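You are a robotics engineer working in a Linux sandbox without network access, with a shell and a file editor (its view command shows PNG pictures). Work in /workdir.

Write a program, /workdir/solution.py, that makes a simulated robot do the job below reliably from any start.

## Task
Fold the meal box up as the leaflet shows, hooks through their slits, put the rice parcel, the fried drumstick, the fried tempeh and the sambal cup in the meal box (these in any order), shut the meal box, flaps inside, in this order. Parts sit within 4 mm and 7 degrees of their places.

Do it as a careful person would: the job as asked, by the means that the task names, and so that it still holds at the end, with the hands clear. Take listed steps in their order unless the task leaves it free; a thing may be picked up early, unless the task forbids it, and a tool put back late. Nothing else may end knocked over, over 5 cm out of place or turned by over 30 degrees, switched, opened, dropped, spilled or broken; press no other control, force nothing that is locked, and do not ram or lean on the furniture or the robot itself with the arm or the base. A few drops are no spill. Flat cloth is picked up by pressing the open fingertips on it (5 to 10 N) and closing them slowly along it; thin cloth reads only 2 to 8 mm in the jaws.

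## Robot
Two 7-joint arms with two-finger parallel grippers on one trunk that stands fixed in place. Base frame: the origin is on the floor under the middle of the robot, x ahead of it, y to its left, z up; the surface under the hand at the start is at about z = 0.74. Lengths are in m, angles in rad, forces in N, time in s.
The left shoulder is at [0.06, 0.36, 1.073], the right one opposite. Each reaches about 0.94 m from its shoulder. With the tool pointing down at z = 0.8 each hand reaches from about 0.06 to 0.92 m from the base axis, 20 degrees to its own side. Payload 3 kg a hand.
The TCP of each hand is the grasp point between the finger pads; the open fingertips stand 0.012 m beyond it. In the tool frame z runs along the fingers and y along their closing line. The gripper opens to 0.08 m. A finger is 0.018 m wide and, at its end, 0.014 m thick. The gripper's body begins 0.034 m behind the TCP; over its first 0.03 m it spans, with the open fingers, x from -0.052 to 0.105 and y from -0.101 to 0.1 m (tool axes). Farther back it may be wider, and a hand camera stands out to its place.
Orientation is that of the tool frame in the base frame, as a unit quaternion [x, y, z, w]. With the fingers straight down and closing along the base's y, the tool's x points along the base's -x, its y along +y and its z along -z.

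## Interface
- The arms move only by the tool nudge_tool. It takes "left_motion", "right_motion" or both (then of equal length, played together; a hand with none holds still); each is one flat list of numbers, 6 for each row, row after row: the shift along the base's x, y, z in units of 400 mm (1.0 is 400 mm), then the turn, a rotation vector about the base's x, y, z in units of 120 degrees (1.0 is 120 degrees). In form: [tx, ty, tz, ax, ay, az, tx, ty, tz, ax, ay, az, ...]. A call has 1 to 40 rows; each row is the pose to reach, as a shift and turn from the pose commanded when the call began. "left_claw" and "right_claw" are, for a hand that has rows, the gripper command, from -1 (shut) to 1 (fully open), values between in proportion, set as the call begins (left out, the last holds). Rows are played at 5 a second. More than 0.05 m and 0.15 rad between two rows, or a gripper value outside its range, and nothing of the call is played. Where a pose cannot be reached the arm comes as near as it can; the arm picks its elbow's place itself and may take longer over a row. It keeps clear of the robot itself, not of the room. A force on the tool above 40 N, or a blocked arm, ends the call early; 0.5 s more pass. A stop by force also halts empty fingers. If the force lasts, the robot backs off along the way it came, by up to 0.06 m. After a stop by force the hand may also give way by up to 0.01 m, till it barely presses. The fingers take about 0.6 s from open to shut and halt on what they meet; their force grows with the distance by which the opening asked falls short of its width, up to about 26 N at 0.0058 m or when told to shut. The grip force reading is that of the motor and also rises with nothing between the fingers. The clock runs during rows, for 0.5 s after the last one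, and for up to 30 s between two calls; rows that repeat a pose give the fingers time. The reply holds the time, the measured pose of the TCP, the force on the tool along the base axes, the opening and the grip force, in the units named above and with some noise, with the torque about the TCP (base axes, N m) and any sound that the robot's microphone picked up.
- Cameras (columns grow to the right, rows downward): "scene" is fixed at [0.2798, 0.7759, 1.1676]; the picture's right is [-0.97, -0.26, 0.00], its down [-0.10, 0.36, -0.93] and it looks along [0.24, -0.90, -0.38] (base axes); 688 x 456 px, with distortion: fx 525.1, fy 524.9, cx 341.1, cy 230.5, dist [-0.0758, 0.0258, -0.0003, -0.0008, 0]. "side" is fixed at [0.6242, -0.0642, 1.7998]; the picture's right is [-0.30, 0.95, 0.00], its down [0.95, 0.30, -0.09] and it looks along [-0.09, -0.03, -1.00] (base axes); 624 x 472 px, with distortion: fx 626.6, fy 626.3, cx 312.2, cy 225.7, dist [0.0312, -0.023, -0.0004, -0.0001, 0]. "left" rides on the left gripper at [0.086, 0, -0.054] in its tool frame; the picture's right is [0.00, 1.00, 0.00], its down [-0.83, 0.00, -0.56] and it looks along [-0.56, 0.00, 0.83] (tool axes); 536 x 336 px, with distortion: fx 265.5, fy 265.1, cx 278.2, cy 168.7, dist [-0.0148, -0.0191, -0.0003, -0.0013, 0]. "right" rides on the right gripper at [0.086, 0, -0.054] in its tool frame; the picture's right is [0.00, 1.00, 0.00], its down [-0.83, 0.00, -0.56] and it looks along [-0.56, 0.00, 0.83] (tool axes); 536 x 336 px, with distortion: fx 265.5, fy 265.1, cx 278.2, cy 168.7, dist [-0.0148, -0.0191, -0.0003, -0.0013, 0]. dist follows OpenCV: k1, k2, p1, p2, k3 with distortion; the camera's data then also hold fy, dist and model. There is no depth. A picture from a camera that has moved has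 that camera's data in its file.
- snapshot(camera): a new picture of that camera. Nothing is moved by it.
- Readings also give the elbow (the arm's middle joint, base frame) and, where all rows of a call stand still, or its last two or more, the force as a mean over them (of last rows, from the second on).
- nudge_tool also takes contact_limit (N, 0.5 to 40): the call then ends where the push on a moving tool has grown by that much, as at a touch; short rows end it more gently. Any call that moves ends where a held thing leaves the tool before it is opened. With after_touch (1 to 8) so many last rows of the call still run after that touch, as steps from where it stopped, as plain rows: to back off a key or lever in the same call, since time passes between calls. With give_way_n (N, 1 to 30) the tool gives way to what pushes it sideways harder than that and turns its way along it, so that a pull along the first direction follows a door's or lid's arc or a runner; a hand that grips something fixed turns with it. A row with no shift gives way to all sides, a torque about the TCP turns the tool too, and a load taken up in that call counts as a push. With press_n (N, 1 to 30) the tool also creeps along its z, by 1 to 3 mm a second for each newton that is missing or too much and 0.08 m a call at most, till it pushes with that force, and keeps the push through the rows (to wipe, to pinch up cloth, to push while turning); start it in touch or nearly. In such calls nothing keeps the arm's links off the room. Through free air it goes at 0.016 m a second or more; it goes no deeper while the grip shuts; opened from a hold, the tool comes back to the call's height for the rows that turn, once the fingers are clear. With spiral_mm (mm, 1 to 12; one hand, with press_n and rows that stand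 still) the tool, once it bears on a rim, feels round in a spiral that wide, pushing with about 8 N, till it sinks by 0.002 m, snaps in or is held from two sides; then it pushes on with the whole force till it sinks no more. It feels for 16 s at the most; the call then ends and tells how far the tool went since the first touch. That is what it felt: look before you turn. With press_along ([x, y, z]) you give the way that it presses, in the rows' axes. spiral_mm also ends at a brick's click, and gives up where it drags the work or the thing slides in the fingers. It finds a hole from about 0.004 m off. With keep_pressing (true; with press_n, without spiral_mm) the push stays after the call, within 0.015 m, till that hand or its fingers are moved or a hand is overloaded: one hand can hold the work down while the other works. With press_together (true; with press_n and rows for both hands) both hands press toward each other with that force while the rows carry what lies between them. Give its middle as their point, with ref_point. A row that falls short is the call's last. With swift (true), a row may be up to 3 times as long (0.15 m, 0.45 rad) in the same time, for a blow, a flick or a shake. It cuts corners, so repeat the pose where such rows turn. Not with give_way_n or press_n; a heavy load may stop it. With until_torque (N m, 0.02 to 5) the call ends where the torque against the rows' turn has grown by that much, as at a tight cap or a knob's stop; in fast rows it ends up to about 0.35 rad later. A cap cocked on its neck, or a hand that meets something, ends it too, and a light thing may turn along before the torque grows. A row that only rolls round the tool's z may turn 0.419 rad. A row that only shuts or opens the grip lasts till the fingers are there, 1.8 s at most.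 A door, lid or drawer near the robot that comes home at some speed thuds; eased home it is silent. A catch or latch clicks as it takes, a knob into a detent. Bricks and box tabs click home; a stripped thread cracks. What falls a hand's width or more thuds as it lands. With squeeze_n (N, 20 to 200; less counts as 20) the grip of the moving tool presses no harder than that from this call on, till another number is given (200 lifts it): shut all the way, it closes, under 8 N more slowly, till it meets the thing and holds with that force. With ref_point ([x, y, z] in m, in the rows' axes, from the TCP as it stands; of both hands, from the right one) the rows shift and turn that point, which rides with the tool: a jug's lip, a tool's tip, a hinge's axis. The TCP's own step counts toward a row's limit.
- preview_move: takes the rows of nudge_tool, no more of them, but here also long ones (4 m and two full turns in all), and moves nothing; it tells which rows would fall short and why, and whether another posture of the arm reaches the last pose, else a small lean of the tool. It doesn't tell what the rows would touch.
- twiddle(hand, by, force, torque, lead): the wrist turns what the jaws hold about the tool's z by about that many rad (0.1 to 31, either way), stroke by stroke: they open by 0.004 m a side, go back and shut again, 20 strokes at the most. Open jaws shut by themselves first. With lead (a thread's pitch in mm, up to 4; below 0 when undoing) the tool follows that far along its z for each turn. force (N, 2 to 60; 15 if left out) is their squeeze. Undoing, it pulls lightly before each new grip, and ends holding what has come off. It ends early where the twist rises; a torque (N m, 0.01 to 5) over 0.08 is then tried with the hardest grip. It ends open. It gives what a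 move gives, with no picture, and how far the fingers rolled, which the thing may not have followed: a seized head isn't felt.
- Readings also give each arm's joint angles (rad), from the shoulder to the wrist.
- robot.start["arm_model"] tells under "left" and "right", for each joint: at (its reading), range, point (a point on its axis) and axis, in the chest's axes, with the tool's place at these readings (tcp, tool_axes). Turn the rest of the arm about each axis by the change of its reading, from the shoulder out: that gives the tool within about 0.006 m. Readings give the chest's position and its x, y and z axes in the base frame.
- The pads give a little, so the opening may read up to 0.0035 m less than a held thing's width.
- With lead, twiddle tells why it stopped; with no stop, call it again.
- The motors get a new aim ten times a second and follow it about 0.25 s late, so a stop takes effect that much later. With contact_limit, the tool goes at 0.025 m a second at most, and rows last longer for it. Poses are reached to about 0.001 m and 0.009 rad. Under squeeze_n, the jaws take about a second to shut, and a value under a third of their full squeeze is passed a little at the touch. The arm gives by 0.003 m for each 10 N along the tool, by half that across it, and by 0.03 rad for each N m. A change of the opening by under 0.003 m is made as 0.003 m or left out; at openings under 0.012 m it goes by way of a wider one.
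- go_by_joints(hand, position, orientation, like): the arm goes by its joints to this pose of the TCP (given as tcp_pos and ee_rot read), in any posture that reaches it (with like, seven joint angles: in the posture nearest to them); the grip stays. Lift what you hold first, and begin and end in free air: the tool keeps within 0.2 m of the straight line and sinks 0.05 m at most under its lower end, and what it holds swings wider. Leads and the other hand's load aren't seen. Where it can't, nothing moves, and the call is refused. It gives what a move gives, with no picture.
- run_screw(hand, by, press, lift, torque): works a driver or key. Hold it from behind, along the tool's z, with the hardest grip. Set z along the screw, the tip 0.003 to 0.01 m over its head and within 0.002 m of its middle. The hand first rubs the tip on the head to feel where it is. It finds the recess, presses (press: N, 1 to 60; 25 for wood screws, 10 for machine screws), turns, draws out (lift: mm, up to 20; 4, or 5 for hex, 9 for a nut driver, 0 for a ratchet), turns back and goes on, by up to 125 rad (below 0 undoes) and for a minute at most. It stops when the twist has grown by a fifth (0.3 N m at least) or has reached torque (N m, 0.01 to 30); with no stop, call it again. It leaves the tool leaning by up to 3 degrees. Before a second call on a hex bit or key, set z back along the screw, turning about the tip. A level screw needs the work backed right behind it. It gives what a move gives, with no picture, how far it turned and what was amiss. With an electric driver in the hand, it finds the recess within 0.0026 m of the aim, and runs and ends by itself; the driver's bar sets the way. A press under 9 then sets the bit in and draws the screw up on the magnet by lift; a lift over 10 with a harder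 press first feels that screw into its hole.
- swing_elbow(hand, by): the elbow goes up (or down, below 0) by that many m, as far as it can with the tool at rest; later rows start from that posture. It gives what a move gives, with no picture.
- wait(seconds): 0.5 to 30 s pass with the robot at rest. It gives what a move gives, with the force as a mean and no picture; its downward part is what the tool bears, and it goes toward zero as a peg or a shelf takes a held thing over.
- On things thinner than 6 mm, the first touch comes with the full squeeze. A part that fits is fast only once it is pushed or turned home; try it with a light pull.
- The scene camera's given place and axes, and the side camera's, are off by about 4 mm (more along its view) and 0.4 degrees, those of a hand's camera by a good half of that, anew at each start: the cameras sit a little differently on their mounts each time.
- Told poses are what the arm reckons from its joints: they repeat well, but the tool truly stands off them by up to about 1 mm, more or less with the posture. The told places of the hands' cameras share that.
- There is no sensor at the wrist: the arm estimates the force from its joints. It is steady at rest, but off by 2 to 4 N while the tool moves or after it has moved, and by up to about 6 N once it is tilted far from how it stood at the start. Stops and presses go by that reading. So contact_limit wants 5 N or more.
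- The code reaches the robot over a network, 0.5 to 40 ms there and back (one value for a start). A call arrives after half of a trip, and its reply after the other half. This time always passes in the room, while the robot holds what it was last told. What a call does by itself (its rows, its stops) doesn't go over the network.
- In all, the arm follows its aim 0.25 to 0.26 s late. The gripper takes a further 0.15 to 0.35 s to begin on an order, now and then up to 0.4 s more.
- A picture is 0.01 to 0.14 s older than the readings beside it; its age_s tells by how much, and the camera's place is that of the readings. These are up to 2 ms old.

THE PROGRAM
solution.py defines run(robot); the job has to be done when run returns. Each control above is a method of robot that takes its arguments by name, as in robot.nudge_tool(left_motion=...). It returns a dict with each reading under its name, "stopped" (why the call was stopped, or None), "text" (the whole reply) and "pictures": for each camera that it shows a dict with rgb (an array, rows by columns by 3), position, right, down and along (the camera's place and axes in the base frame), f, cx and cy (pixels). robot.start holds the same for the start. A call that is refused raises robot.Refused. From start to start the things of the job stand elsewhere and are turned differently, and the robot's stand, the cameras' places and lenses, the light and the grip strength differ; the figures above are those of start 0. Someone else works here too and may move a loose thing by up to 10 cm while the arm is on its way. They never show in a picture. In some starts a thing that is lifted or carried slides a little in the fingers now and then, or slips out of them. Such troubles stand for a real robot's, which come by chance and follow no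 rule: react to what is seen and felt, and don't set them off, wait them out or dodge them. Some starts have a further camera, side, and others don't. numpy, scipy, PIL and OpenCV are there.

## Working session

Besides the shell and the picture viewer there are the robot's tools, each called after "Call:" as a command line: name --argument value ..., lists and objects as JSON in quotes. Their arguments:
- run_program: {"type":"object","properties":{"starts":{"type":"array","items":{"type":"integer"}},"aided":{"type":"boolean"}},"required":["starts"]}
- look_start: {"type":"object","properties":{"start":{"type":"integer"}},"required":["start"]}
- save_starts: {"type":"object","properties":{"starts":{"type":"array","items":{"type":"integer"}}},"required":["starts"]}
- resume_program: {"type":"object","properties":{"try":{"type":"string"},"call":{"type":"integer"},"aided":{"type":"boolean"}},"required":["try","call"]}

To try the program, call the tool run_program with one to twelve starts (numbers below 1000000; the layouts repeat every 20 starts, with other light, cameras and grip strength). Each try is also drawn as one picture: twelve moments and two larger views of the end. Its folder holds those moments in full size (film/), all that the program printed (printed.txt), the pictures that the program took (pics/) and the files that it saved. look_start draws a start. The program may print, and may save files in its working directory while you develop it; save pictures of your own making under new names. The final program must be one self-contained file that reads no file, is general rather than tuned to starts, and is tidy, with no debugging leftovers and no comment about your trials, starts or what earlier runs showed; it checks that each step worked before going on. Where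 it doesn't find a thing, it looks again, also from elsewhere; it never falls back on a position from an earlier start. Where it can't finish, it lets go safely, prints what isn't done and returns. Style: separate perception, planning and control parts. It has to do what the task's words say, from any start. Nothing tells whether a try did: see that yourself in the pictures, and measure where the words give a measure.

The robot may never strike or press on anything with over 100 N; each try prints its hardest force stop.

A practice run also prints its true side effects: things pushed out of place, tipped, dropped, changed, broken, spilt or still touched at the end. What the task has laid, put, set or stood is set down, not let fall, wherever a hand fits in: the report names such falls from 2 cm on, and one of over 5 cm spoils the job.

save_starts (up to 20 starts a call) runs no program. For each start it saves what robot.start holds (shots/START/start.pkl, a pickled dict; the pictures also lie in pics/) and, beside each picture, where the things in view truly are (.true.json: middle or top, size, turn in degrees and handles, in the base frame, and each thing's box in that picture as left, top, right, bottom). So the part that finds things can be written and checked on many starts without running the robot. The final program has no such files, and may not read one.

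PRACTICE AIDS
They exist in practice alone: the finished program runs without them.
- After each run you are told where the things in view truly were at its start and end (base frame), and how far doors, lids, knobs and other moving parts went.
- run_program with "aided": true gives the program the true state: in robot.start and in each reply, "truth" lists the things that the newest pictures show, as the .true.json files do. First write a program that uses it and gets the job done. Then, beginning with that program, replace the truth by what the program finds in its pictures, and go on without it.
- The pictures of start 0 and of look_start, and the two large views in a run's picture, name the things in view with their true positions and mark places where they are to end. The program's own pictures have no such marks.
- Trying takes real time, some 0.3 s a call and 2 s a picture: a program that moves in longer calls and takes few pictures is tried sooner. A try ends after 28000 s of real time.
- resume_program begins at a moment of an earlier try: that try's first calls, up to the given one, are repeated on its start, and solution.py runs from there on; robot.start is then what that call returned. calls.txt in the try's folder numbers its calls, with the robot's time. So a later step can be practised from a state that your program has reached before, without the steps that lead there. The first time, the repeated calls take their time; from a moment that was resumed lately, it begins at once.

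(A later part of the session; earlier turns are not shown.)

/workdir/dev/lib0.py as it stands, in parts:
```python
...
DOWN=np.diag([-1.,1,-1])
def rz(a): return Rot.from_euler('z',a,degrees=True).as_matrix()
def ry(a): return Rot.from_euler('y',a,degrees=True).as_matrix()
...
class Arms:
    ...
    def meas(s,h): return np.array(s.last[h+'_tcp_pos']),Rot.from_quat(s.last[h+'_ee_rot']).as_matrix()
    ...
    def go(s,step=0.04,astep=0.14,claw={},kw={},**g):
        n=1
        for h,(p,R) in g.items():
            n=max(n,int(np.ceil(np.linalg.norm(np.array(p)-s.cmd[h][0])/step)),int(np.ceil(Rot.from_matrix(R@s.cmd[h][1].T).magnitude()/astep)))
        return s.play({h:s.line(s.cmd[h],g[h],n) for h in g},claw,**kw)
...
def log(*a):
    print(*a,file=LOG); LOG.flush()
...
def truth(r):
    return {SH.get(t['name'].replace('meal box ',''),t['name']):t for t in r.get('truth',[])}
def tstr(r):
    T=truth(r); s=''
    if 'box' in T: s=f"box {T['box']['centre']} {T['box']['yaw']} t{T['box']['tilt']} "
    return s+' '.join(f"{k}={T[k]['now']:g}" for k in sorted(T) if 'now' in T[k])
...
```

```bash
cd /workdir; cat $(ls -d runs/* | tail -1)/log.txt
```

```text
near t=4.7 l: [0.6282 0.1696 0.7639] F[-1.0, 0.1, 8.0] g0.0 r: [ 0.5752 -0.0388  0.7619] F[0.6, -0.9, 0.2] g0.0 | box [0.587, 0.01, 0.741] -104.0 t0 BLH=0 BLT=0 BRT=0 BW=-0 FLH=0 FLT=0 FRT=0 FW=-0 LW=0 RW=0  
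z16 t=5.4 l: [0.6285 0.1695 0.7636] F[-4.2, 0.0, 15.2] g0.0 r: [ 0.5746 -0.0388  0.7584] F[1.4, -1.0, -0.1] g0.0 | box [0.587, 0.01, 0.741] -104.0 t0 BLH=0 BLT=0 BRT=0 BW=-0 FLH=0 FLT=0 FRT=0 FW=-0 LW=0 RW=0  
z15 t=6.1 l: [0.6287 0.1694 0.7635] F[-2.7, -0.5, 17.0] g0.0 r: [ 0.5746 -0.0388  0.7576] F[1.1, -0.9, 0.1] g0.0 | box [0.587, 0.01, 0.741] -104.0 t0 BLH=0 BLT=0 BRT=0 BW=-0 FLH=0 FLT=0 FRT=0 FW=-0 LW=0 RW=0  
z14 t=6.8 l: [0.6289 0.1694 0.7634] F[-3.8, -0.2, 19.7] g0.0 r: [ 0.5752 -0.0384  0.7563] F[1.7, -0.7, -0.1] g0.0 | box [0.587, 0.01, 0.741] -104.0 t0 BLH=0 BLT=0 BRT=0 BW=-0 FLH=0 FLT=0 FRT=0 FW=-0 LW=0 RW=0  
z13 t=7.6 l: [0.6292 0.1693 0.7634] F[-4.2, 0.0, 21.2] g0.0 r: [ 0.5746 -0.0383  0.7554] F[1.3, -1.3, -0.1] g0.0 | box [0.587, 0.01, 0.741] -104.0 t0 BLH=0 BLT=0 BRT=0 BW=-0 FLH=0 FLT=0 FRT=0 FW=-0 LW=0 RW=0  
z12.5 t=8.3 l: [0.6295 0.1693 0.7633] F[-5.0, 0.3, 23.3] g0.0 r: [ 0.5746 -0.0383  0.7554] F[1.3, -1.3, -0.1] g0.0 | box [0.587, 0.01, 0.741] -104.0 t0 BLH=0 BLT=0 BRT=0 BW=-0 FLH=0 FLT=0 FRT=0 FW=-0 LW=0 RW=0  
z12 t=9.0 l: [0.6297 0.1692 0.7633] F[-2.8, -0.4, 23.1] g0.0 r: [ 0.5752 -0.0386  0.7549] F[1.5, -1.1, 1.3] g0.0 | box [0.587, 0.01, 0.741] -104.0 t0 BLH=0 BLT=0 BRT=0 BW=0 FLH=0 FLT=-0 FRT=0 FW=0 LW=0 RW=0.1  
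z11.5 t=9.8 l: [0.6299 0.1691 0.7633] F[-3.4, -0.1, 24.5] g0.0 r: [ 0.5749 -0.0386  0.7549] F[1.5, -1.3, 1.4] g0.0 | box [0.587, 0.01, 0.741] -104.0 t0 BLH=0 BLT=0 BRT=0 BW=0 FLH=-0 FLT=-0 FRT=0 FW=0 LW=0 RW=0.1  
z11 t=10.5 l: [0.6302 0.1691 0.7633] F[-2.6, -0.4, 24.5] g0.0 r: [ 0.5749 -0.0386  0.7548] F[1.4, -1.5, 3.6] g0.0 | box [0.587, 0.01, 0.741] -104.0 t0 BLH=-0 BLT=0 BRT=0 BW=0 FLH=-0 FLT=-0 FRT=0 FW=0 LW=0 RW=0.1  
z10.5 t=11.2 l: [0.6303 0.169  0.7633] F[-2.2, -0.5, 24.4] g0.0 r: [ 0.5749 -0.0386  0.7548] F[1.3, -1.4, 3.7] g0.0 | box [0.587, 0.01, 0.741] -104.0 t0 BLH=-0 BLT=0 BRT=0 BW=0 FLH=-0 FLT=-0 FRT=0 FW=0 LW=0 RW=0.1  
z10 t=11.9 l: [0.6304 0.169  0.7632] F[-1.5, -0.7, 25.9] g0.0 r: [ 0.5749 -0.0386  0.7548] F[0.4, -1.7, 5.8] g0.0 | box [0.587, 0.01, 0.741] -104.0 t0 BLH=-0 BLT=0 BRT=0 BW=0 FLH=-0 FLT=-0 FRT=0 FW=0 LW=0 RW=0.1  
up t=12.7 l: [0.6304 0.169  0.7634] F[-0.1, -1.2, 22.1] g0.0 r: [ 0.5749 -0.0386  0.7548] F[0.3, -1.9, 6.0] g0.0 | box [0.587, 0.01, 0.741] -104.0 t0 BLH=-0 BLT=0 BRT=0 BW=0 FLH=-0 FLT=-0 FRT=0 FW=0 LW=0 RW=0.1  
x-160 t=13.4 l: [0.6303 0.1674 0.7633] F[0.3, 4.8, 22.5] g0.0 r: [ 0.5749 -0.0386  0.7548] F[0.2, -2.2, 6.1] g0.0 | box [0.587, 0.01, 0.741] -104.0 t0 BLH=-0 BLT=0 BRT=0 BW=0 FLH=-0 FLT=-0 FRT=0 FW=0 LW=0 RW=0.1  
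x-158 t=14.1 l: [0.6296 0.1657 0.7634] F[0.4, 6.5, 22.5] g0.0 r: [ 0.5749 -0.0386  0.7548] F[0.3, -2.1, 6.0] g0.0 | box [0.587, 0.01, 0.741] -104.0 t0 BLH=-0 BLT=0 BRT=0 BW=0 FLH=-0 FLT=-0 FRT=0 FW=0 LW=0 RW=0.1  
x-157 t=14.9 l: [0.6296 0.1631 0.7634] F[1.0, 4.9, 22.0] g0.0 r: [ 0.5749 -0.0386  0.7548] F[0.1, -2.4, 6.0] g0.0 | box [0.587, 0.01, 0.741] -104.0 t0 BLH=-0 BLT=0 BRT=0 BW=0 FLH=-0 FLT=-0 FRT=0 FW=0 LW=0 RW=0.1  
x-156 t=15.6 l: [0.6294 0.1627 0.7635] F[2.4, 4.4, 21.3] g0.0 r: [ 0.5749 -0.0386  0.7548] F[0.1, -2.1, 6.2] g0.0 | box [0.587, 0.01, 0.741] -104.0 t0 BLH=-0 BLT=0 BRT=0 BW=0 FLH=-0 FLT=-0 FRT=0 FW=0 LW=0 RW=0.1  
x-155.5 t=16.3 l: [0.6291 0.1623 0.7635] F[2.7, 5.6, 21.5] g0.0 r: [ 0.5749 -0.0386  0.7548] F[0.1, -2.0, 6.1] g0.0 | box [0.587, 0.01, 0.741] -104.0 t0 BLH=-0 BLT=0 BRT=0 BW=0 FLH=-0 FLT=-0 FRT=0 FW=0 LW=0 RW=0.1  
x-155 t=17.1 l: [0.6289 0.1618 0.7635] F[2.3, 4.7, 21.4] g0.0 r: [ 0.5749 -0.0386  0.7548] F[0.2, -2.0, 6.1] g0.0 | box [0.587, 0.01, 0.741] -104.0 t0 BLH=-0 BLT=0 BRT=0 BW=0 FLH=-0 FLT=-0 FRT=0 FW=0 LW=0 RW=0.1  
x-154.5 t=17.8 l: [0.6286 0.1613 0.7632] F[0.1, 5.1, 22.1] g0.0 r: [ 0.5749 -0.0386  0.7548] F[0.3, -1.9, 5.9] g0.0 | box [0.587, 0.01, 0.741] -104.0 t0 BLH=-0 BLT=0 BRT=0 BW=0 FLH=-0 FLT=-0 FRT=0 FW=0 LW=0 RW=0.1  
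x-154 t=18.5 l: [0.6287 0.1608 0.7632] F[0.3, 5.0, 22.1] g0.0 r: [ 0.5749 -0.0386  0.7548] F[0.3, -1.9, 5.9] g0.0 | box [0.587, 0.01, 0.741] -104.0 t0 BLH=-0 BLT=0 BRT=0 BW=0 FLH=-0 FLT=-0 FRT=0 FW=0 LW=0 RW=0.1  
a2 t=19.2 l: [0.6286 0.1605 0.7635] F[3.7, 3.7, 17.3] g0.0 r: [ 0.5749 -0.0386  0.7548] F[-0.1, -2.1, 6.1] g0.0 | box [0.587, 0.01, 0.741] -104.0 t0 BLH=-0 BLT=0 BRT=0 BW=0 FLH=-0 FLT=-0 FRT=0 FW=0 LW=0 RW=0.1  
a5 t=20.2 l: [0.628  0.1597 0.7639] F[2.6, 2.5, 13.8] g0.0 r: [ 0.5749 -0.0386  0.7548] F[0.0, -1.9, 6.1] g0.0 | box [0.587, 0.01, 0.741] -104.0 t0 BLH=-0 BLT=0 BRT=0 BW=0 FLH=-0 FLT=-0 FRT=0 FW=0 LW=0 RW=0.1  
a10 t=21.3 l: [0.6258 0.1583 0.7639] F[1.7, 0.8, 4.4] g0.0 r: [ 0.5749 -0.0386  0.7547] F[-0.5, -2.2, 6.6] g0.0 | box [0.587, 0.01, 0.741] -104.0 t0 BLH=-0 BLT=0 BRT=0 BW=0 FLH=-0 FLT=-0 FRT=0 FW=0 LW=0 RW=0.2  
a15 t=22.4 l: [0.6238 0.1576 0.7667] F[0.5, -1.3, -0.8] g0.0 r: [ 0.575  -0.0386  0.7547] F[-0.5, -2.0, 6.4] g0.0 | box [0.587, 0.01, 0.741] -104.0 t0 BLH=-0 BLT=0 BRT=0 BW=0 FLH=-0 FLT=-0 FRT=0 FW=0 LW=0 RW=0.2  
a20 t=23.6 l: [0.6238 0.156  0.771 ] F[0.0, -0.5, 0.4] g0.0 r: [ 0.575  -0.0386  0.7547] F[-0.7, -2.2, 7.0] g0.0 | box [0.587, 0.01, 0.741] -104.0 t0 BLH=-0 BLT=0 BRT=0 BW=0 FLH=-0 FLT=-0 FRT=0 FW=0 LW=0 RW=0.2  
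a30 t=25.1 l: [0.6221 0.1521 0.7806] F[0.4, -1.0, 0.7] g0.0 r: [ 0.575  -0.0386  0.7547] F[-0.4, -2.1, 6.3] g0.0 | box [0.587, 0.01, 0.741] -104.0 t0 BLH=-0 BLT=0 BRT=0 BW=0 FLH=-0 FLT=-0 FRT=0 FW=0 LW=0 RW=0.2  
box [0.587, 0.01, 0.741] -104.0 t0 BLH=-0 BLT=0 BRT=0 BW=0 FLH=-0 FLT=-0 FRT=0 FW=0 LW=0 RW=0.2
box [0.587, 0.01, 0.741] -104.0 t0 BLH=-0 BLT=0 BRT=0 BW=0 FLH=-0 FLT=-0 FRT=0 FW=0 LW=0 RW=0.2
time: 25.1
left_tcp_pos: [0.6221, 0.1521, 0.7806]
left_ee_rot: [0.789, 0.614, 0.001, -0.001]
left_contact_force: [0.4, -1.0, 0.7]
left_torque: [0.16, 0.02, -0.18]
left_finger_gap: 0.0
left_grasp_force: 17.2
left_joint angles: [0.162, 0.634, 0.185, 2.002, -0.223, 0.525, -1.312]
left_elbow: [0.307, 0.3039, 1.2801]
right_tcp_pos: [0.575, -0.0386, 0.7547]
right_ee_rot: [-0.613, 0.785, 0.054, 0.069]
right_contact_force: [-0.4, -2.1, 6.3]
right_torque: [0.07, 0.02, 0.19]
right_finger_gap: 0.0
right_grasp_force: 23.1
right_joint angles: [0.326, 0.696, 0.208, 2.042, -0.012, 0.298, -0.834]
right_elbow: [0.3049, -0.259, 1.2641]
left joints allow a turn about the tool's z of: [2.793, -4.189]
chest position: [-0.0, -0.0, 1.073]
chest axes: [[1.0, 0.0, 0.0001], [0.0, 1.0, 0.0], [-0.0001, 0.0, 1.0]]
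```

```bash
cd /workdir; cat > dev/e3.py <<'E'
def run(robot):
    A=Arms(robot)
    T=truth(robot.start)
    c=np.array(T['box']['centre']); c[2]=0.74; Rb=rz(T['box']['yaw'])
    W=lambda x,y,z: c+Rb@np.array([x,y,z])/1000
    def s(tag):
        r=A.last;T=truth(r)
        log(tag,*[f"{h[0]} {np.round((A.meas(h)[0]-c)@Rb*1000,1)} F{np.round(np.array(r[h+'_contact_force'])@Rb,1)}" for h in('left','right')],T['box']['centre'],T['box']['tilt'],T.get('RW',{}).get('now'))
    RL=Rb@ry(-10)@DOWN           # camera to -x of box
    RR=Rb@rz(180)@DOWN
    A.go(left=(W(-40,0,150),RL),right=(W(165,0,150),RR),claw={'left':-1,'right':-1})
    A.go(left=(W(-40,0,22),RL),right=(W(165,0,20),RR))
    for z in (13,12,11.5,11,10.5):
        A.go(left=(W(-40,0,z+0.5),RL),right=(W(165,0,z),RR)); s(f'z{z}')
    A.go(right=(W(165,0,11.3),RR)); s('up')
    robot.snapshot(camera='right')
    for x in (160,157,156,155,154.5,154,153.5):
        A.go(right=(W(x,0,11.3),RR)); s(f'x{x}')
    for a in (2,5,10,15,20,30):
        r=56.5
        A.go(step=0.002,right=(W(88+9+r*np.cos(np.radians(a)),0,11.3+r*np.sin(np.radians(a))),RR)); s(f'a{a}')
    log(tstr(robot.snapshot(camera='left')));log(tstr(robot.snapshot(camera='right')))
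E
cat dev/lib0.py dev/e3.py > solution.py
```

```text
(no output)
```

Call:
run_program --starts '[19]' --aided true

```text
start 19: the program ran to its end; ended at 21 s after 24 calls; force stops 1, the hardest at 40 N; side effects: meal box is still touched; picture: runs/006_start19/film.png
truly, at the start (base frame, m): meal box middle [0.587, 0.01, 0.741], turned -104.0 degrees; rice parcel middle [0.615, -0.447, 0.76], turned -138.0 degrees; meal box inside top [0.587, 0.01, 0.741], turned -104.0 degrees; fried drumstick middle [0.546, 0.284, 0.759], turned 61.0 degrees; fried tempeh middle [0.63, 0.246, 0.753], turned 47.0 degrees; sambal cup middle [0.547, -0.38, 0.757], turned -134.0 degrees; meal box front left hook middle [0.546, 0.16, 0.741], turned to 0.0 degrees (shut 90.0, open 0.0); meal box front left corner tab middle [0.53, 0.137, 0.741], turned to 0.0 degrees (shut 90.0, open 0.0); meal box left wall middle [0.615, 0.124, 0.741], turned to 0.0 degrees (shut 90.0, open 0.0); yellow tray middle [0.575, 0.281, 0.746], turned 53.0 degrees; meal box back left hook middle [0.694, 0.123, 0.741], turned to 0.0 degrees (shut 90.0, open 0.0); meal box front wall middle [0.503, 0.031, 0.741], turned to -0.0 degrees (shut 90.0, open 0.0); meal box back left corner tab middle [0.696, 0.095, 0.741], turned to 0.0 degrees (shut 90.0, open 0.0); meal box back wall middle [0.671, -0.011, 0.741], turned to -0.0 degrees (shut 90.0, open 0.0); meal box front right hook middle [0.48, -0.102, 0.741], turned to 0.0 degrees (shut 90.0, open 0.0); meal box right wall middle [0.559, -0.104, 0.741], turned to 0.0 degrees (shut 90.0, open 0.0)
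truly, at the end (base frame, m): meal box middle [0.588, 0.01, 0.741], turned -104.0 degrees; rice parcel middle [0.615, -0.447, 0.76], turned -138.0 degrees; meal box inside top [0.588, 0.01, 0.741], turned -104.0 degrees; fried drumstick middle [0.546, 0.284, 0.759], turned 61.0 degrees; fried tempeh middle [0.63, 0.246, 0.753], turned 47.0 degrees; sambal cup middle [0.547, -0.38, 0.757], turned -134.0 degrees; meal box right wall middle [0.559, -0.104, 0.741], turned to 0.1 degrees (shut 90.0, open 0.0); meal box left wall middle [0.617, 0.124, 0.741], turned to 0.6 degrees (shut 90.0, open 0.0); meal box front right hook middle [0.481, -0.102, 0.741], turned to -0.0 degrees (shut 90.0, open 0.0); meal box back right hook middle [0.629, -0.139, 0.741], turned to -0.0 degrees (shut 90.0, open 0.0); meal box back wall middle [0.672, -0.011, 0.741], turned to 0.0 degrees (shut 90.0, open 0.0); meal box front wall middle [0.504, 0.031, 0.741], turned to 0.1 degrees (shut 90.0, open 0.0); meal box front right corner tab middle [0.479, -0.075, 0.741], turned to 0.0 degrees (shut 90.0, open 0.0); meal box back right corner tab middle [0.644, -0.116, 0.741], turned to 0.0 degrees (shut 90.0, open 0.0); meal box back left corner tab middle [0.697, 0.095, 0.741], turned to 0.1 degrees (shut 90.0, open 0.0); meal box front left corner tab middle [0.532, 0.137, 0.741], turned to 0.1 degrees (shut 90.0, open 0.0)
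truly, parts that move: meal box front left hook turns from 90 (shut) to 0 (open) degrees: 0 at the start, 0 to 0 on the way, 0 at the end; meal box front left corner tab turns from 90 (shut) to 0 (open) degrees: 0 at the start, 0 to 0.1 on the way, 0.1 at the end; meal box left wall turns from 90 (shut) to 0 (open) degrees: 0 at the start, 0 to 0.7 on the way, 0.6 at the end; meal box back left hook turns from 90 (shut) to 0 (open) degrees: 0 at the start, 0 to 0 on the way, 0 at the end; meal box front wall turns from 90 (shut) to 0 (open) degrees: -0 at the start, -0 to 0.1 on the way, 0.1 at the end; meal box back left corner tab turns from 90 (shut) to 0 (open) degrees: 0 at the start, 0 to 0.1 on the way, 0.1 at the end; meal box back wall turns from 90 (shut) to 0 (open) degrees: -0 at the start, -0 to -0 on the way, 0 at the end; meal box front right hook turns from 90 (shut) to 0 (open) degrees: 0 at the start, 0 to 0 on the way, -0 at the end
STOP stopped in row 1 (right hand): the force on the tool passed its limit at 40 N (the readings are from after the stop); the commanded pose is now the measured one
```

```bash
cd /workdir; cat $(ls -d runs/* | tail -1)/log.txt
```

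```text
z13 l [-40.1   0.4  14.9] F[ 0.9 -1.1  2.1] r [164.9   0.6  13.6] F[0.2 0.5 0. ] [0.587, 0.01, 0.741] 0 0.1
z12 l [-40.    0.5  14.8] F[ 0.7 -1.6  3.7] r [165.    0.4  12. ] F[-0.   0.5  0.1] [0.587, 0.01, 0.741] 0 0.1
z11.5 l [-39.9   0.7  14.8] F[ 0.5 -2.5  5.9] r [165.    0.3  12. ] F[ 0.   0.6 -0.1] [0.587, 0.01, 0.741] 0 0.1
z11 l [-40.    0.8  14.8] F[ 0.5 -2.4  5.7] r [165.    0.3  12. ] F[0.4 0.6 2.3] [0.587, 0.01, 0.741] 0 0.1
z10.5 l [-40.    0.8  14.7] F[ 0.8 -0.9  7.1] r [165.1   0.4  12. ] F[0.9 0.1 4.9] [0.587, 0.01, 0.741] 0 0.1
up l [-40.    0.8  14.7] F[ 0.7 -1.2  7.1] r [165.    0.3  12. ] F[0.3 0.9 2.7] [0.587, 0.01, 0.741] 0 0.1
x160 l [-40.2   0.7  14.9] F[ 0.8 -0.9  1.2] r [162.4   1.   12.3] F[ 0.7  0.2 -0.1] [0.587, 0.01, 0.741] 0 0.1
x157 l [-39.9   0.8  15. ] F[ 1.3  0.1 -0.3] r [157.8   0.1  12.2] F[3.8 1.4 2.1] [0.587, 0.01, 0.741] 0 0.1
x156 l [-39.9   0.7  15. ] F[ 1.3 -0.3 -0.1] r [157.3  -0.1  12.2] F[4.2 0.3 2.6] [0.587, 0.01, 0.741] 0 0.1
x155 l [-39.9   0.7  14.9] F[ 1.2 -0.1 -0.3] r [155.8  -0.1  12.2] F[4.7 0.7 2.6] [0.587, 0.01, 0.741] 0 0.1
x154.5 l [-40.    0.8  14.9] F[ 1.  -0.3 -0.1] r [155.7  -0.1  12.2] F[4.4 0.8 2.3] [0.587, 0.01, 0.741] 0 0.1
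x154 l [-39.9   0.7  15. ] F[ 1.3 -0.1 -0.6] r [154.8  -0.1  12.1] F[4.2 0.2 2.5] [0.587, 0.01, 0.741] 0 0.1
x153.5 l [-39.9   0.7  15. ] F[ 1.1 -0.1 -0.2] r [154.3  -0.1  12.1] F[4.5 0.7 3.1] [0.587, 0.01, 0.741] 0 0.1
a2 l [-40.1   0.7  14.9] F[ 1.  -0.6  0.5] r [153.5  -0.6  13.1] F[ 1.5  1.5 -1.3] [0.588, 0.01, 0.741] 0 0.1
a5 l [-40.    0.8  15. ] F[ 1.1 -0.4 -0.1] r [154.1  -0.3  15.6] F[ 1.4  1.3 -1.4] [0.588, 0.01, 0.741] 0 0.1
a10 l [-40.1   0.7  15. ] F[ 1.2 -0.3 -0.2] r [153.   -0.3  20.7] F[ 1.4  1.  -1.7] [0.588, 0.01, 0.741] 0 0.1
a15 l [-40.1   0.7  14.9] F[ 1.1 -0.1 -0.1] r [151.6  -0.1  25.6] F[ 0.8  1.1 -1.1] [0.588, 0.01, 0.741] 0 0.1
a20 l [-40.1   0.7  14.9] F[ 1.1 -0.2 -0.4] r [150.5  -0.5  30.3] F[ 1.6  1.  -0.6] [0.588, 0.01, 0.741] 0 0.1
a30 l [-40.1   0.7  14.9] F[ 1.  -0.5 -0.1] r [146.4  -0.2  39.1] F[ 0.7  0.2 -1. ] [0.588, 0.01, 0.741] 0 0.1
box [0.588, 0.01, 0.741] -104.0 t0 BLT=0.1 BRH=-0 BRT=0 BW=0 FLT=0.1 FRH=-0 FRT=0 FW=0.1 LW=0.6 RW=0.1
box [0.588, 0.01, 0.741] -104.0 t0 BLT=0.1 BRH=-0 BRT=0 BW=0 FLT=0.1 FRH=-0 FRT=0 FW=0.1 LW=0.6 RW=0.1
```

```bash
cd /workdir; cat > dev/e3.py <<'E'
def run(robot):
    A=Arms(robot)
    T=truth(robot.start)
    c=np.array(T['box']['centre']); c[2]=0.74; Rb=rz(T['box']['yaw'])
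    W=lambda x,y,z: c+Rb@np.array([x,y,z])/1000
    def s(tag):
        r=A.last;T=truth(r)
        log(tag,*[f"{h[0]} {np.round((A.meas(h)[0]-c)@Rb*1000,1)} F{np.round(np.array(r[h+'_contact_force'])@Rb,1)}" for h in('left','right')],T['box']['centre'],T['box']['tilt'],T.get('RW',{}).get('now'))
    RL=Rb@DOWN           # camera to -x of box
    RR=Rb@rz(180)@DOWN
    A.go(left=(W(-50,0,150),RL),right=(W(160,0,150),RR),claw={'left':-1,'right':-1})
    A.go(left=(W(-50,0,18),RL),right=(W(160,0,18),RR))
    A.go(step=0.001,left=(W(-50,0,10),RL),right=(W(160,0,11.8),RR)); s('down')
    robot.snapshot(camera='right')
    for x in (156,155,154.5,154,153.5):
        A.go(step=0.001,right=(W(x,0,11.8),RR)); s(f'x{x}')
    for a in (2,5,10,15,20,30,40,50):
        r=56.5
        A.go(step=0.002,right=(W(88+9+r*np.cos(np.radians(a)),0,11.8+r*np.sin(np.radians(a))),RR)); s(f'a{a}')
    log(tstr(robot.snapshot(camera='left')))
    for x in (160,120,160,110,140,97,140,87,130,77,130):
        A.go(step=0.006,right=(W(x,0,12+(25 if x>150 else 40)),RR)); s(f'x{x}')
    for i in range(3):
        A.last=robot.wait(seconds=3); s('w')
E
cat dev/lib0.py dev/e3.py > solution.py
```

```text
(no output)
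```

Call:
run_program --starts '[19]' --aided true

```text
start 19: the program ran to its end; ended at 55 s after 32 calls; force stops 0; side effects: meal box is still touched; picture: runs/007_start19/film.png
truly, at the start (base frame, m): meal box middle [0.587, 0.01, 0.741], turned -104.0 degrees; rice parcel middle [0.615, -0.447, 0.76], turned -138.0 degrees; meal box inside top [0.587, 0.01, 0.741], turned -104.0 degrees; fried drumstick middle [0.546, 0.284, 0.759], turned 61.0 degrees; fried tempeh middle [0.63, 0.246, 0.753], turned 47.0 degrees; sambal cup middle [0.547, -0.38, 0.757], turned -134.0 degrees; meal box front left hook middle [0.546, 0.16, 0.741], turned to 0.0 degrees (shut 90.0, open 0.0); meal box front left corner tab middle [0.53, 0.137, 0.741], turned to 0.0 degrees (shut 90.0, open 0.0); meal box left wall middle [0.615, 0.124, 0.741], turned to 0.0 degrees (shut 90.0, open 0.0); yellow tray middle [0.575, 0.281, 0.746], turned 53.0 degrees; meal box back left hook middle [0.694, 0.123, 0.741], turned to 0.0 degrees (shut 90.0, open 0.0); meal box front wall middle [0.503, 0.031, 0.741], turned to -0.0 degrees (shut 90.0, open 0.0); meal box back left corner tab middle [0.696, 0.095, 0.741], turned to 0.0 degrees (shut 90.0, open 0.0); meal box back wall middle [0.671, -0.011, 0.741], turned to -0.0 degrees (shut 90.0, open 0.0); meal box front right hook middle [0.48, -0.102, 0.741], turned to 0.0 degrees (shut 90.0, open 0.0); meal box right wall middle [0.559, -0.104, 0.741], turned to 0.0 degrees (shut 90.0, open 0.0)
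truly, at the end (base frame, m): meal box middle [0.587, 0.01, 0.741], turned -104.0 degrees; rice parcel middle [0.615, -0.447, 0.76], turned -138.0 degrees; meal box inside top [0.587, 0.01, 0.741], turned -104.0 degrees; fried drumstick middle [0.546, 0.284, 0.759], turned 61.0 degrees; fried tempeh middle [0.63, 0.246, 0.753], turned 47.0 degrees; sambal cup middle [0.547, -0.38, 0.757], turned -134.0 degrees; meal box right wall middle [0.559, -0.104, 0.741], turned to 0.7 degrees (shut 90.0, open 0.0); meal box left wall middle [0.616, 0.124, 0.741], turned to 0.1 degrees (shut 90.0, open 0.0); meal box front right hook middle [0.48, -0.103, 0.741], turned to -0.0 degrees (shut 90.0, open 0.0); meal box back right hook middle [0.628, -0.14, 0.741], turned to -0.0 degrees (shut 90.0, open 0.0); meal box back wall middle [0.672, -0.011, 0.741], turned to 0.0 degrees (shut 90.0, open 0.0); meal box front right corner tab middle [0.478, -0.075, 0.741], turned to 0.0 degrees (shut 90.0, open 0.0); meal box front wall middle [0.503, 0.031, 0.741], turned to 0.0 degrees (shut 90.0, open 0.0); meal box back right corner tab middle [0.644, -0.117, 0.741], turned to 0.0 degrees (shut 90.0, open 0.0); meal box back left corner tab middle [0.696, 0.095, 0.741], turned to 0.0 degrees (shut 90.0, open 0.0); meal box front left corner tab middle [0.531, 0.136, 0.741], turned to 0.0 degrees (shut 90.0, open 0.0)
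truly, parts that move: meal box front left hook turns from 90 (shut) to 0 (open) degrees: 0 at the start, 0 to 0 on the way, 0 at the end; meal box front left corner tab turns from 90 (shut) to 0 (open) degrees: 0 at the start, 0 to 0 on the way, 0 at the end; meal box left wall turns from 90 (shut) to 0 (open) degrees: 0 at the start, 0 to 0.1 on the way, 0.1 at the end; meal box back left hook turns from 90 (shut) to 0 (open) degrees: 0 at the start, 0 to 0 on the way, 0 at the end; meal box front wall turns from 90 (shut) to 0 (open) degrees: -0 at the start, -0 to -0 on the way, 0 at the end; meal box back left corner tab turns from 90 (shut) to 0 (open) degrees: 0 at the start, 0 to 0 on the way, 0 at the end; meal box back wall turns from 90 (shut) to 0 (open) degrees: -0 at the start, -0 to -0 on the way, 0 at the end; meal box front right hook turns from 90 (shut) to 0 (open) degrees: 0 at the start, 0 to 0 on the way, -0 at the end
```

```bash
cd /workdir; cat $(ls -d runs/* | tail -1)/log.txt
```

```text
down l [-49.8   0.2  13.6] F[ 0.2 -1.3  6.6] r [160.3   0.7  12.4] F[0.  2.1 0.1] [0.587, 0.01, 0.741] 0 0.0
x156 l [-49.9   0.3  13.6] F[ 0.3 -0.9  6.4] r [156.5   0.5  12.1] F[ 0.5  1.  -0.9] [0.587, 0.01, 0.741] 0 0.0
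x155 l [-49.9   0.3  13.6] F[ 0.2 -1.2  6.6] r [155.4   0.5  12.4] F[ 0.4  0.9 -0.9] [0.587, 0.01, 0.741] 0 0.0
x154.5 l [-49.9   0.3  13.6] F[ 0.2 -1.2  6.7] r [154.5   0.2  12.5] F[ 0.4  0.8 -0.7] [0.587, 0.01, 0.741] 0 0.0
x154 l [-49.8   0.4  13.6] F[ 0.2 -1.1  6.6] r [154.5   0.2  12.4] F[ 0.4  0.7 -0.7] [0.587, 0.01, 0.741] 0 0.0
x153.5 l [-49.8   0.4  13.6] F[ 0.3 -0.8  6.4] r [154.    0.4  12.3] F[2.6 1.1 1.8] [0.587, 0.01, 0.741] 0 0.0
a2 l [-49.8   0.4  13.6] F[ 0.3 -1.4  6.9] r [153.9  -0.3  13.6] F[ 0.2  1.1 -0.9] [0.587, 0.01, 0.741] 0 0.3
a5 l [-49.8   0.5  13.6] F[ 0.3 -0.8  6.3] r [153.9   0.   16.7] F[-0.3  1.3 -1.4] [0.587, 0.01, 0.741] 0 0.7
a10 l [-49.8   0.5  13.6] F[ 0.3 -0.8  6.4] r [153.   -0.3  21.9] F[-0.4  1.  -1.4] [0.587, 0.01, 0.741] 0 0.7
a15 l [-49.8   0.5  13.6] F[ 0.4 -0.6  6.5] r [151.7  -0.3  26.4] F[ 0.5  0.6 -2. ] [0.587, 0.01, 0.741] 0 0.7
a20 l [-49.8   0.5  13.6] F[ 0.3 -0.8  6.5] r [150.5   0.5  31.4] F[ 0.4  0.7 -1.3] [0.587, 0.01, 0.741] 0 0.7
a30 l [-49.8   0.5  13.6] F[ 0.5 -0.4  6.2] r [146.1   0.5  40.5] F[ 1.8  0.2 -1.8] [0.587, 0.01, 0.741] 0 0.7
a40 l [-49.8   0.5  13.6] F[ 0.3 -0.5  6.2] r [140.3   0.6  48.4] F[ 2.5 -0.  -0.8] [0.587, 0.01, 0.741] 0 0.7
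a50 l [-49.8   0.6  13.6] F[ 0.5 -0.4  6.1] r [133.    0.4  55. ] F[ 0.6  0.  -0.8] [0.587, 0.01, 0.741] 0 0.7
box [0.587, 0.01, 0.741] -104.0 t0 BLT=0 BRH=-0 BRT=0 BW=0 FLT=0 FRH=-0 FRT=0 FW=0 LW=0.1 RW=0.7
x160 l [-49.8   0.6  13.6] F[ 0.3 -0.4  6.5] r [160.3   0.1  37.3] F[ 0.3 -0.5 -0.4] [0.587, 0.01, 0.741] 0 0.7
x120 l [-49.7   0.6  13.6] F[ 0.8 -0.2  6. ] r [120.5   0.3  51.8] F[0.5 0.8 0.5] [0.587, 0.01, 0.741] 0 0.7
x160 l [-49.7   0.6  13.6] F[ 0.4 -0.2  6. ] r [160.2  -0.1  37.4] F[-0.8  0.8  0.6] [0.587, 0.01, 0.741] 0 0.7
x110 l [-49.7   0.6  13.6] F[1.  0.  6.2] r [109.8  -0.3  51.9] F[-0.2  1.1  0. ] [0.587, 0.01, 0.741] 0 0.7
x140 l [-49.7   0.6  13.6] F[ 0.2 -0.   5.9] r [139.4   0.   52.7] F[-0.4  1.1 -0.1] [0.587, 0.01, 0.741] 0 0.7
x97 l [-49.7   0.6  13.6] F[ 0.7 -0.2  6.4] r [96.8 -0.2 52.3] F[ 1.7  1.3 -0.4] [0.587, 0.01, 0.741] 0 0.7
x140 l [-49.7   0.7  13.6] F[0.5 0.1 6. ] r [139.9  -0.1  52.4] F[-0.9  1.7 -0.9] [0.587, 0.01, 0.741] 0 0.7
x87 l [-49.7   0.7  13.6] F[0.8 0.2 6. ] r [86.9 -0.3 52. ] F[ 2.   0.9 -0.6] [0.587, 0.01, 0.741] 0 0.7
x130 l [-49.7   0.7  13.6] F[ 0.5 -0.2  6.6] r [130.2   0.2  52.2] F[ 0.9  0.1 -1.1] [0.587, 0.01, 0.741] 0 0.7
x77 l [-49.7   0.7  13.6] F[1.  0.1 6.2] r [77.8 -0.2 52. ] F[ 1.4  0.2 -0.4] [0.587, 0.01, 0.741] 0 0.7
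x130 l [-49.7   0.7  13.6] F[0.4 0.2 5.9] r [129.9   0.3  52.1] F[-0.5  1.1 -0.8] [0.587, 0.01, 0.741] 0 0.7
w l [-49.7   0.7  13.6] F[0.7 0.1 6.2] r [130.    0.3  52.1] F[-0.5  1.1 -0.8] [0.587, 0.01, 0.741] 0 0.7
w l [-49.6   0.7  13.6] F[0.7 0.1 6.2] r [129.9   0.2  52.1] F[-0.5  1.1 -0.8] [0.587, 0.01, 0.741] 0 0.7
w l [-49.6   0.7  13.6] F[0.8 0.2 6.3] r [130.    0.3  52.1] F[-0.5  1.  -0.7] [0.587, 0.01, 0.741] 0 0.7
```

```bash
cd /workdir; cat > dev/e3.py <<'E'
def run(robot):
    A=Arms(robot); t0=time.time()
    log(time.ctime())
    T=truth(robot.start)
    c=np.array(T['box']['centre']); c[2]=0.74; Rb=rz(T['box']['yaw'])
    W=lambda x,y,z: c+Rb@np.array([x,y,z])/1000
    def s(tag):
        r=A.last;T=truth(r)
        log(tag,r['time'],round(time.time()-t0),*[f"{h[0]} {np.round((A.meas(h)[0]-c)@Rb*1000,1)} F{np.round(np.array(r[h+'_contact_force'])@Rb,1)}" for h in('right',)],T['box']['centre'],T['box']['tilt'],T.get('RW',{}).get('now'))
        return T.get('RW',{}).get('now',0)
    RL=Rb@DOWN           # camera to -x of box
    RR=Rb@rz(180)@DOWN
    A.go(left=(W(-50,0,150),RL),right=(W(160,0,150),RR),claw={'left':-1,'right':-1})
    A.go(left=(W(-50,0,18),RL),right=(W(160,0,18),RR))
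    A.go(step=0.002,left=(W(-50,0,8),RL),right=(W(158,0,11.8),RR)); s('down')
    for r in (55.3,54.3,53):
        A.go(right=(W(158,0,18),RR)); A.go(step=0.002,right=(W(158,0,11.8),RR))
        A.go(step=0.0015,right=(W(97+r,0,11.8),RR)); s(f'r{r}')
        for a in (2,5,10,20,30,40,50):
            A.go(step=0.003,right=(W(88+9+r*np.cos(np.radians(a)),0,11.8+r*np.sin(np.radians(a))),RR)); w=s(f'a{a}')
            if w<a-7: break
        if w>20: break
    if w<20: return
    A.go(right=(A.cmd['right'][0]+Rb@[0.02,0,0],RR)); s('off')
    A.go(right=(W(160,0,20),RR)); s('off')
    for x,z in ((140,32),(120,52),(150,42),(110,52),(140,52),(97,52),(140,52),(87,52),(130,52),(77,52),(130,52)):
        A.go(step=0.008,right=(W(x,0,z),RR)); s(f'x{x}')
    for i in range(2):
        A.last=robot.wait(seconds=3); s('w')
    log(time.ctime())
E
cat dev/lib0.py dev/e3.py > solution.py
```

```text
(no output)
```

Call:
run_program --starts '[19,39]' --aided true

```text
start 19: the program ran to its end; ended at 50 s after 34 calls; force stops 0; side effects: meal box is still touched; picture: runs/008_start19/film.png
truly, at the start (base frame, m): meal box middle [0.587, 0.01, 0.741], turned -104.0 degrees; rice parcel middle [0.615, -0.447, 0.76], turned -138.0 degrees; meal box inside top [0.587, 0.01, 0.741], turned -104.0 degrees; fried drumstick middle [0.546, 0.284, 0.759], turned 61.0 degrees; fried tempeh middle [0.63, 0.246, 0.753], turned 47.0 degrees; sambal cup middle [0.547, -0.38, 0.757], turned -134.0 degrees; meal box front left hook middle [0.546, 0.16, 0.741], turned to 0.0 degrees (shut 90.0, open 0.0); meal box front left corner tab middle [0.53, 0.137, 0.741], turned to 0.0 degrees (shut 90.0, open 0.0); meal box left wall middle [0.615, 0.124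, 0.741], turned to 0.0 degrees (shut 90.0, open 0.0); yellow tray middle [0.575, 0.281, 0.746], turned 53.0 degrees; meal box back left hook middle [0.694, 0.123, 0.741], turned to 0.0 degrees (shut 90.0, open 0.0); meal box front wall middle [0.503, 0.031, 0.741], turned to -0.0 degrees (shut 90.0, open 0.0); meal box back left corner tab middle [0.696, 0.095, 0.741], turned to 0.0 degrees (shut 90.0, open 0.0); meal box back wall middle [0.671, -0.011, 0.741], turned to -0.0 degrees (shut 90.0, open 0.0); meal box front right hook middle [0.48, -0.102, 0.741], turned to 0.0 degrees (shut 90.0, open 0.0); meal box right wall middle [0.559, -0.104, 0.741], turned to 0.0 degrees (shut 90.0, open 0.0)
truly, at the end (base frame, m): meal box middle [0.589, 0.011, 0.741], turned -104.0 degrees; rice parcel middle [0.615, -0.447, 0.76], turned -138.0 degrees; meal box inside top [0.589, 0.011, 0.741], turned -104.0 degrees; fried drumstick middle [0.546, 0.284, 0.759], turned 61.0 degrees; fried tempeh middle [0.63, 0.246, 0.753], turned 47.0 degrees; sambal cup middle [0.547, -0.38, 0.757], turned -134.0 degrees; meal box right wall middle [0.562, -0.099, 0.755], turned to 28.7 degrees (shut 90.0, open 0.0); meal box left wall middle [0.616, 0.125, 0.741], turned to 0.3 degrees (shut 90.0, open 0.0); meal box front right hook middle [0.483, -0.102, 0.741], turned to -0.0 degrees (shut 90.0, open 0.0); meal box back right hook middle [0.631, -0.138, 0.741], turned to -0.0 degrees (shut 90.0, open 0.0); meal box back wall middle [0.673, -0.009, 0.741], turned to 0.1 degrees (shut 90.0, open 0.0); meal box front right corner tab middle [0.48, -0.074, 0.741], turned to 0.1 degrees (shut 90.0, open 0.0); meal box front wall middle [0.504, 0.032, 0.741], turned to 0.1 degrees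 (shut 90.0, open 0.0); meal box back left corner tab middle [0.697, 0.097, 0.741], turned to 0.1 degrees (shut 90.0, open 0.0); meal box back right corner tab middle [0.646, -0.115, 0.741], turned to 0.1 degrees (shut 90.0, open 0.0); meal box front left corner tab middle [0.531, 0.137, 0.741], turned to 0.0 degrees (shut 90.0, open 0.0)
truly, parts that move: meal box front left hook turns from 90 (shut) to 0 (open) degrees: 0 at the start, 0 to 0 on the way, 0 at the end; meal box front left corner tab turns from 90 (shut) to 0 (open) degrees: 0 at the start, 0 to 0 on the way, 0 at the end; meal box left wall turns from 90 (shut) to 0 (open) degrees: 0 at the start, 0 to 0.3 on the way, 0.3 at the end; meal box back left hook turns from 90 (shut) to 0 (open) degrees: 0 at the start, 0 to 0 on the way, 0 at the end; meal box front wall turns from 90 (shut) to 0 (open) degrees: -0 at the start, -0 to 0.1 on the way, 0.1 at the end; meal box back left corner tab turns from 90 (shut) to 0 (open) degrees: 0 at the start, 0 to 0.1 on the way, 0.1 at the end; meal box back wall turns from 90 (shut) to 0 (open) degrees: -0 at the start, -0 to 0.1 on the way, 0.1 at the end; meal box front right hook turns from 90 (shut) to 0 (open) degrees: 0 at the start, 0 to 0 on the way, -0 at the end

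start 39: the program ran to its end; ended at 44 s after 28 calls; force stops 0; side effects: meal box is still touched; picture: runs/008_start39/film.png
truly, at the start (base frame, m): meal box middle [0.587, 0.01, 0.741], turned -104.0 degrees; rice parcel middle [0.615, -0.447, 0.76], turned -138.0 degrees; meal box inside top [0.587, 0.01, 0.741], turned -104.0 degrees; fried drumstick middle [0.546, 0.284, 0.759], turned 61.0 degrees; fried tempeh middle [0.63, 0.246, 0.753], turned 47.0 degrees; sambal cup middle [0.547, -0.38, 0.757], turned -134.0 degrees; meal box front left hook middle [0.546, 0.16, 0.741], turned to 0.0 degrees (shut 90.0, open 0.0); meal box front left corner tab middle [0.53, 0.137, 0.741], turned to 0.0 degrees (shut 90.0, open 0.0); meal box left wall middle [0.615, 0.124, 0.741], turned to 0.0 degrees (shut 90.0, open 0.0); yellow tray middle [0.575, 0.281, 0.746], turned 53.0 degrees; meal box back left hook middle [0.694, 0.123, 0.741], turned to 0.0 degrees (shut 90.0, open 0.0); meal box front wall middle [0.503, 0.031, 0.741], turned to -0.0 degrees (shut 90.0, open 0.0); meal box back left corner tab middle [0.696, 0.095, 0.741], turned to 0.0 degrees (shut 90.0, open 0.0); meal box back wall middle [0.671, -0.011, 0.741], turned to -0.0 degrees (shut 90.0, open 0.0); meal box left lid wing middle [0.778, 0.061, 0.741], turned to 0.0 degrees (shut 90.0, open 0.0); meal box front right corner tab middle [0.478, -0.075, 0.741], turned to 0.0 degrees (shut 90.0, open 0.0)
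truly, at the end (base frame, m): meal box middle [0.59, 0.011, 0.741], turned -104.0 degrees; rice parcel middle [0.615, -0.447, 0.76], turned -138.0 degrees; meal box inside top [0.59, 0.011, 0.741], turned -104.0 degrees; fried drumstick middle [0.546, 0.284, 0.759], turned 61.0 degrees; fried tempeh middle [0.63, 0.246, 0.753], turned 47.0 degrees; sambal cup middle [0.547, -0.38, 0.757], turned -134.0 degrees; meal box right wall middle [0.563, -0.1, 0.755], turned to 28.6 degrees (shut 90.0, open 0.0); meal box left wall middle [0.617, 0.125, 0.741], turned to 0.4 degrees (shut 90.0, open 0.0); meal box front right hook middle [0.483, -0.103, 0.741], turned to -0.0 degrees (shut 90.0, open 0.0); meal box back right hook middle [0.632, -0.139, 0.741], turned to -0.0 degrees (shut 90.0, open 0.0); meal box front right corner tab middle [0.481, -0.075, 0.741], turned to 0.1 degrees (shut 90.0, open 0.0); meal box front wall middle [0.505, 0.031, 0.741], turned to 0.2 degrees (shut 90.0, open 0.0); meal box back wall middle [0.674, -0.01, 0.741], turned to 0.1 degrees (shut 90.0, open 0.0); meal box front left corner tab middle [0.532, 0.137, 0.741], turned to 0.1 degrees (shut 90.0, open 0.0); meal box back left corner tab middle [0.698, 0.096, 0.741], turned to 0.1 degrees (shut 90.0, open 0.0); meal box back right corner tab middle [0.647, -0.115, 0.741], turned to 0.1 degrees (shut 90.0, open 0.0)
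truly, parts that move: meal box front left hook turns from 90 (shut) to 0 (open) degrees: 0 at the start, 0 to 0 on the way, 0 at the end; meal box front left corner tab turns from 90 (shut) to 0 (open) degrees: 0 at the start, 0 to 0.1 on the way, 0.1 at the end; meal box left wall turns from 90 (shut) to 0 (open) degrees: 0 at the start, 0 to 0.4 on the way, 0.4 at the end; meal box back left hook turns from 90 (shut) to 0 (open) degrees: 0 at the start, 0 to 0 on the way, 0 at the end; meal box front wall turns from 90 (shut) to 0 (open) degrees: -0 at the start, -0 to 0.2 on the way, 0.2 at the end; meal box back left corner tab turns from 90 (shut) to 0 (open) degrees: 0 at the start, 0 to 0.1 on the way, 0.1 at the end; meal box back wall turns from 90 (shut) to 0 (open) degrees: -0 at the start, -0 to 0.1 on the way, 0.1 at the end; meal box left lid wing turns from 90 (shut) to 0 (open) degrees: 0 at the start, 0 to 0 on the way, 0 at the end
```

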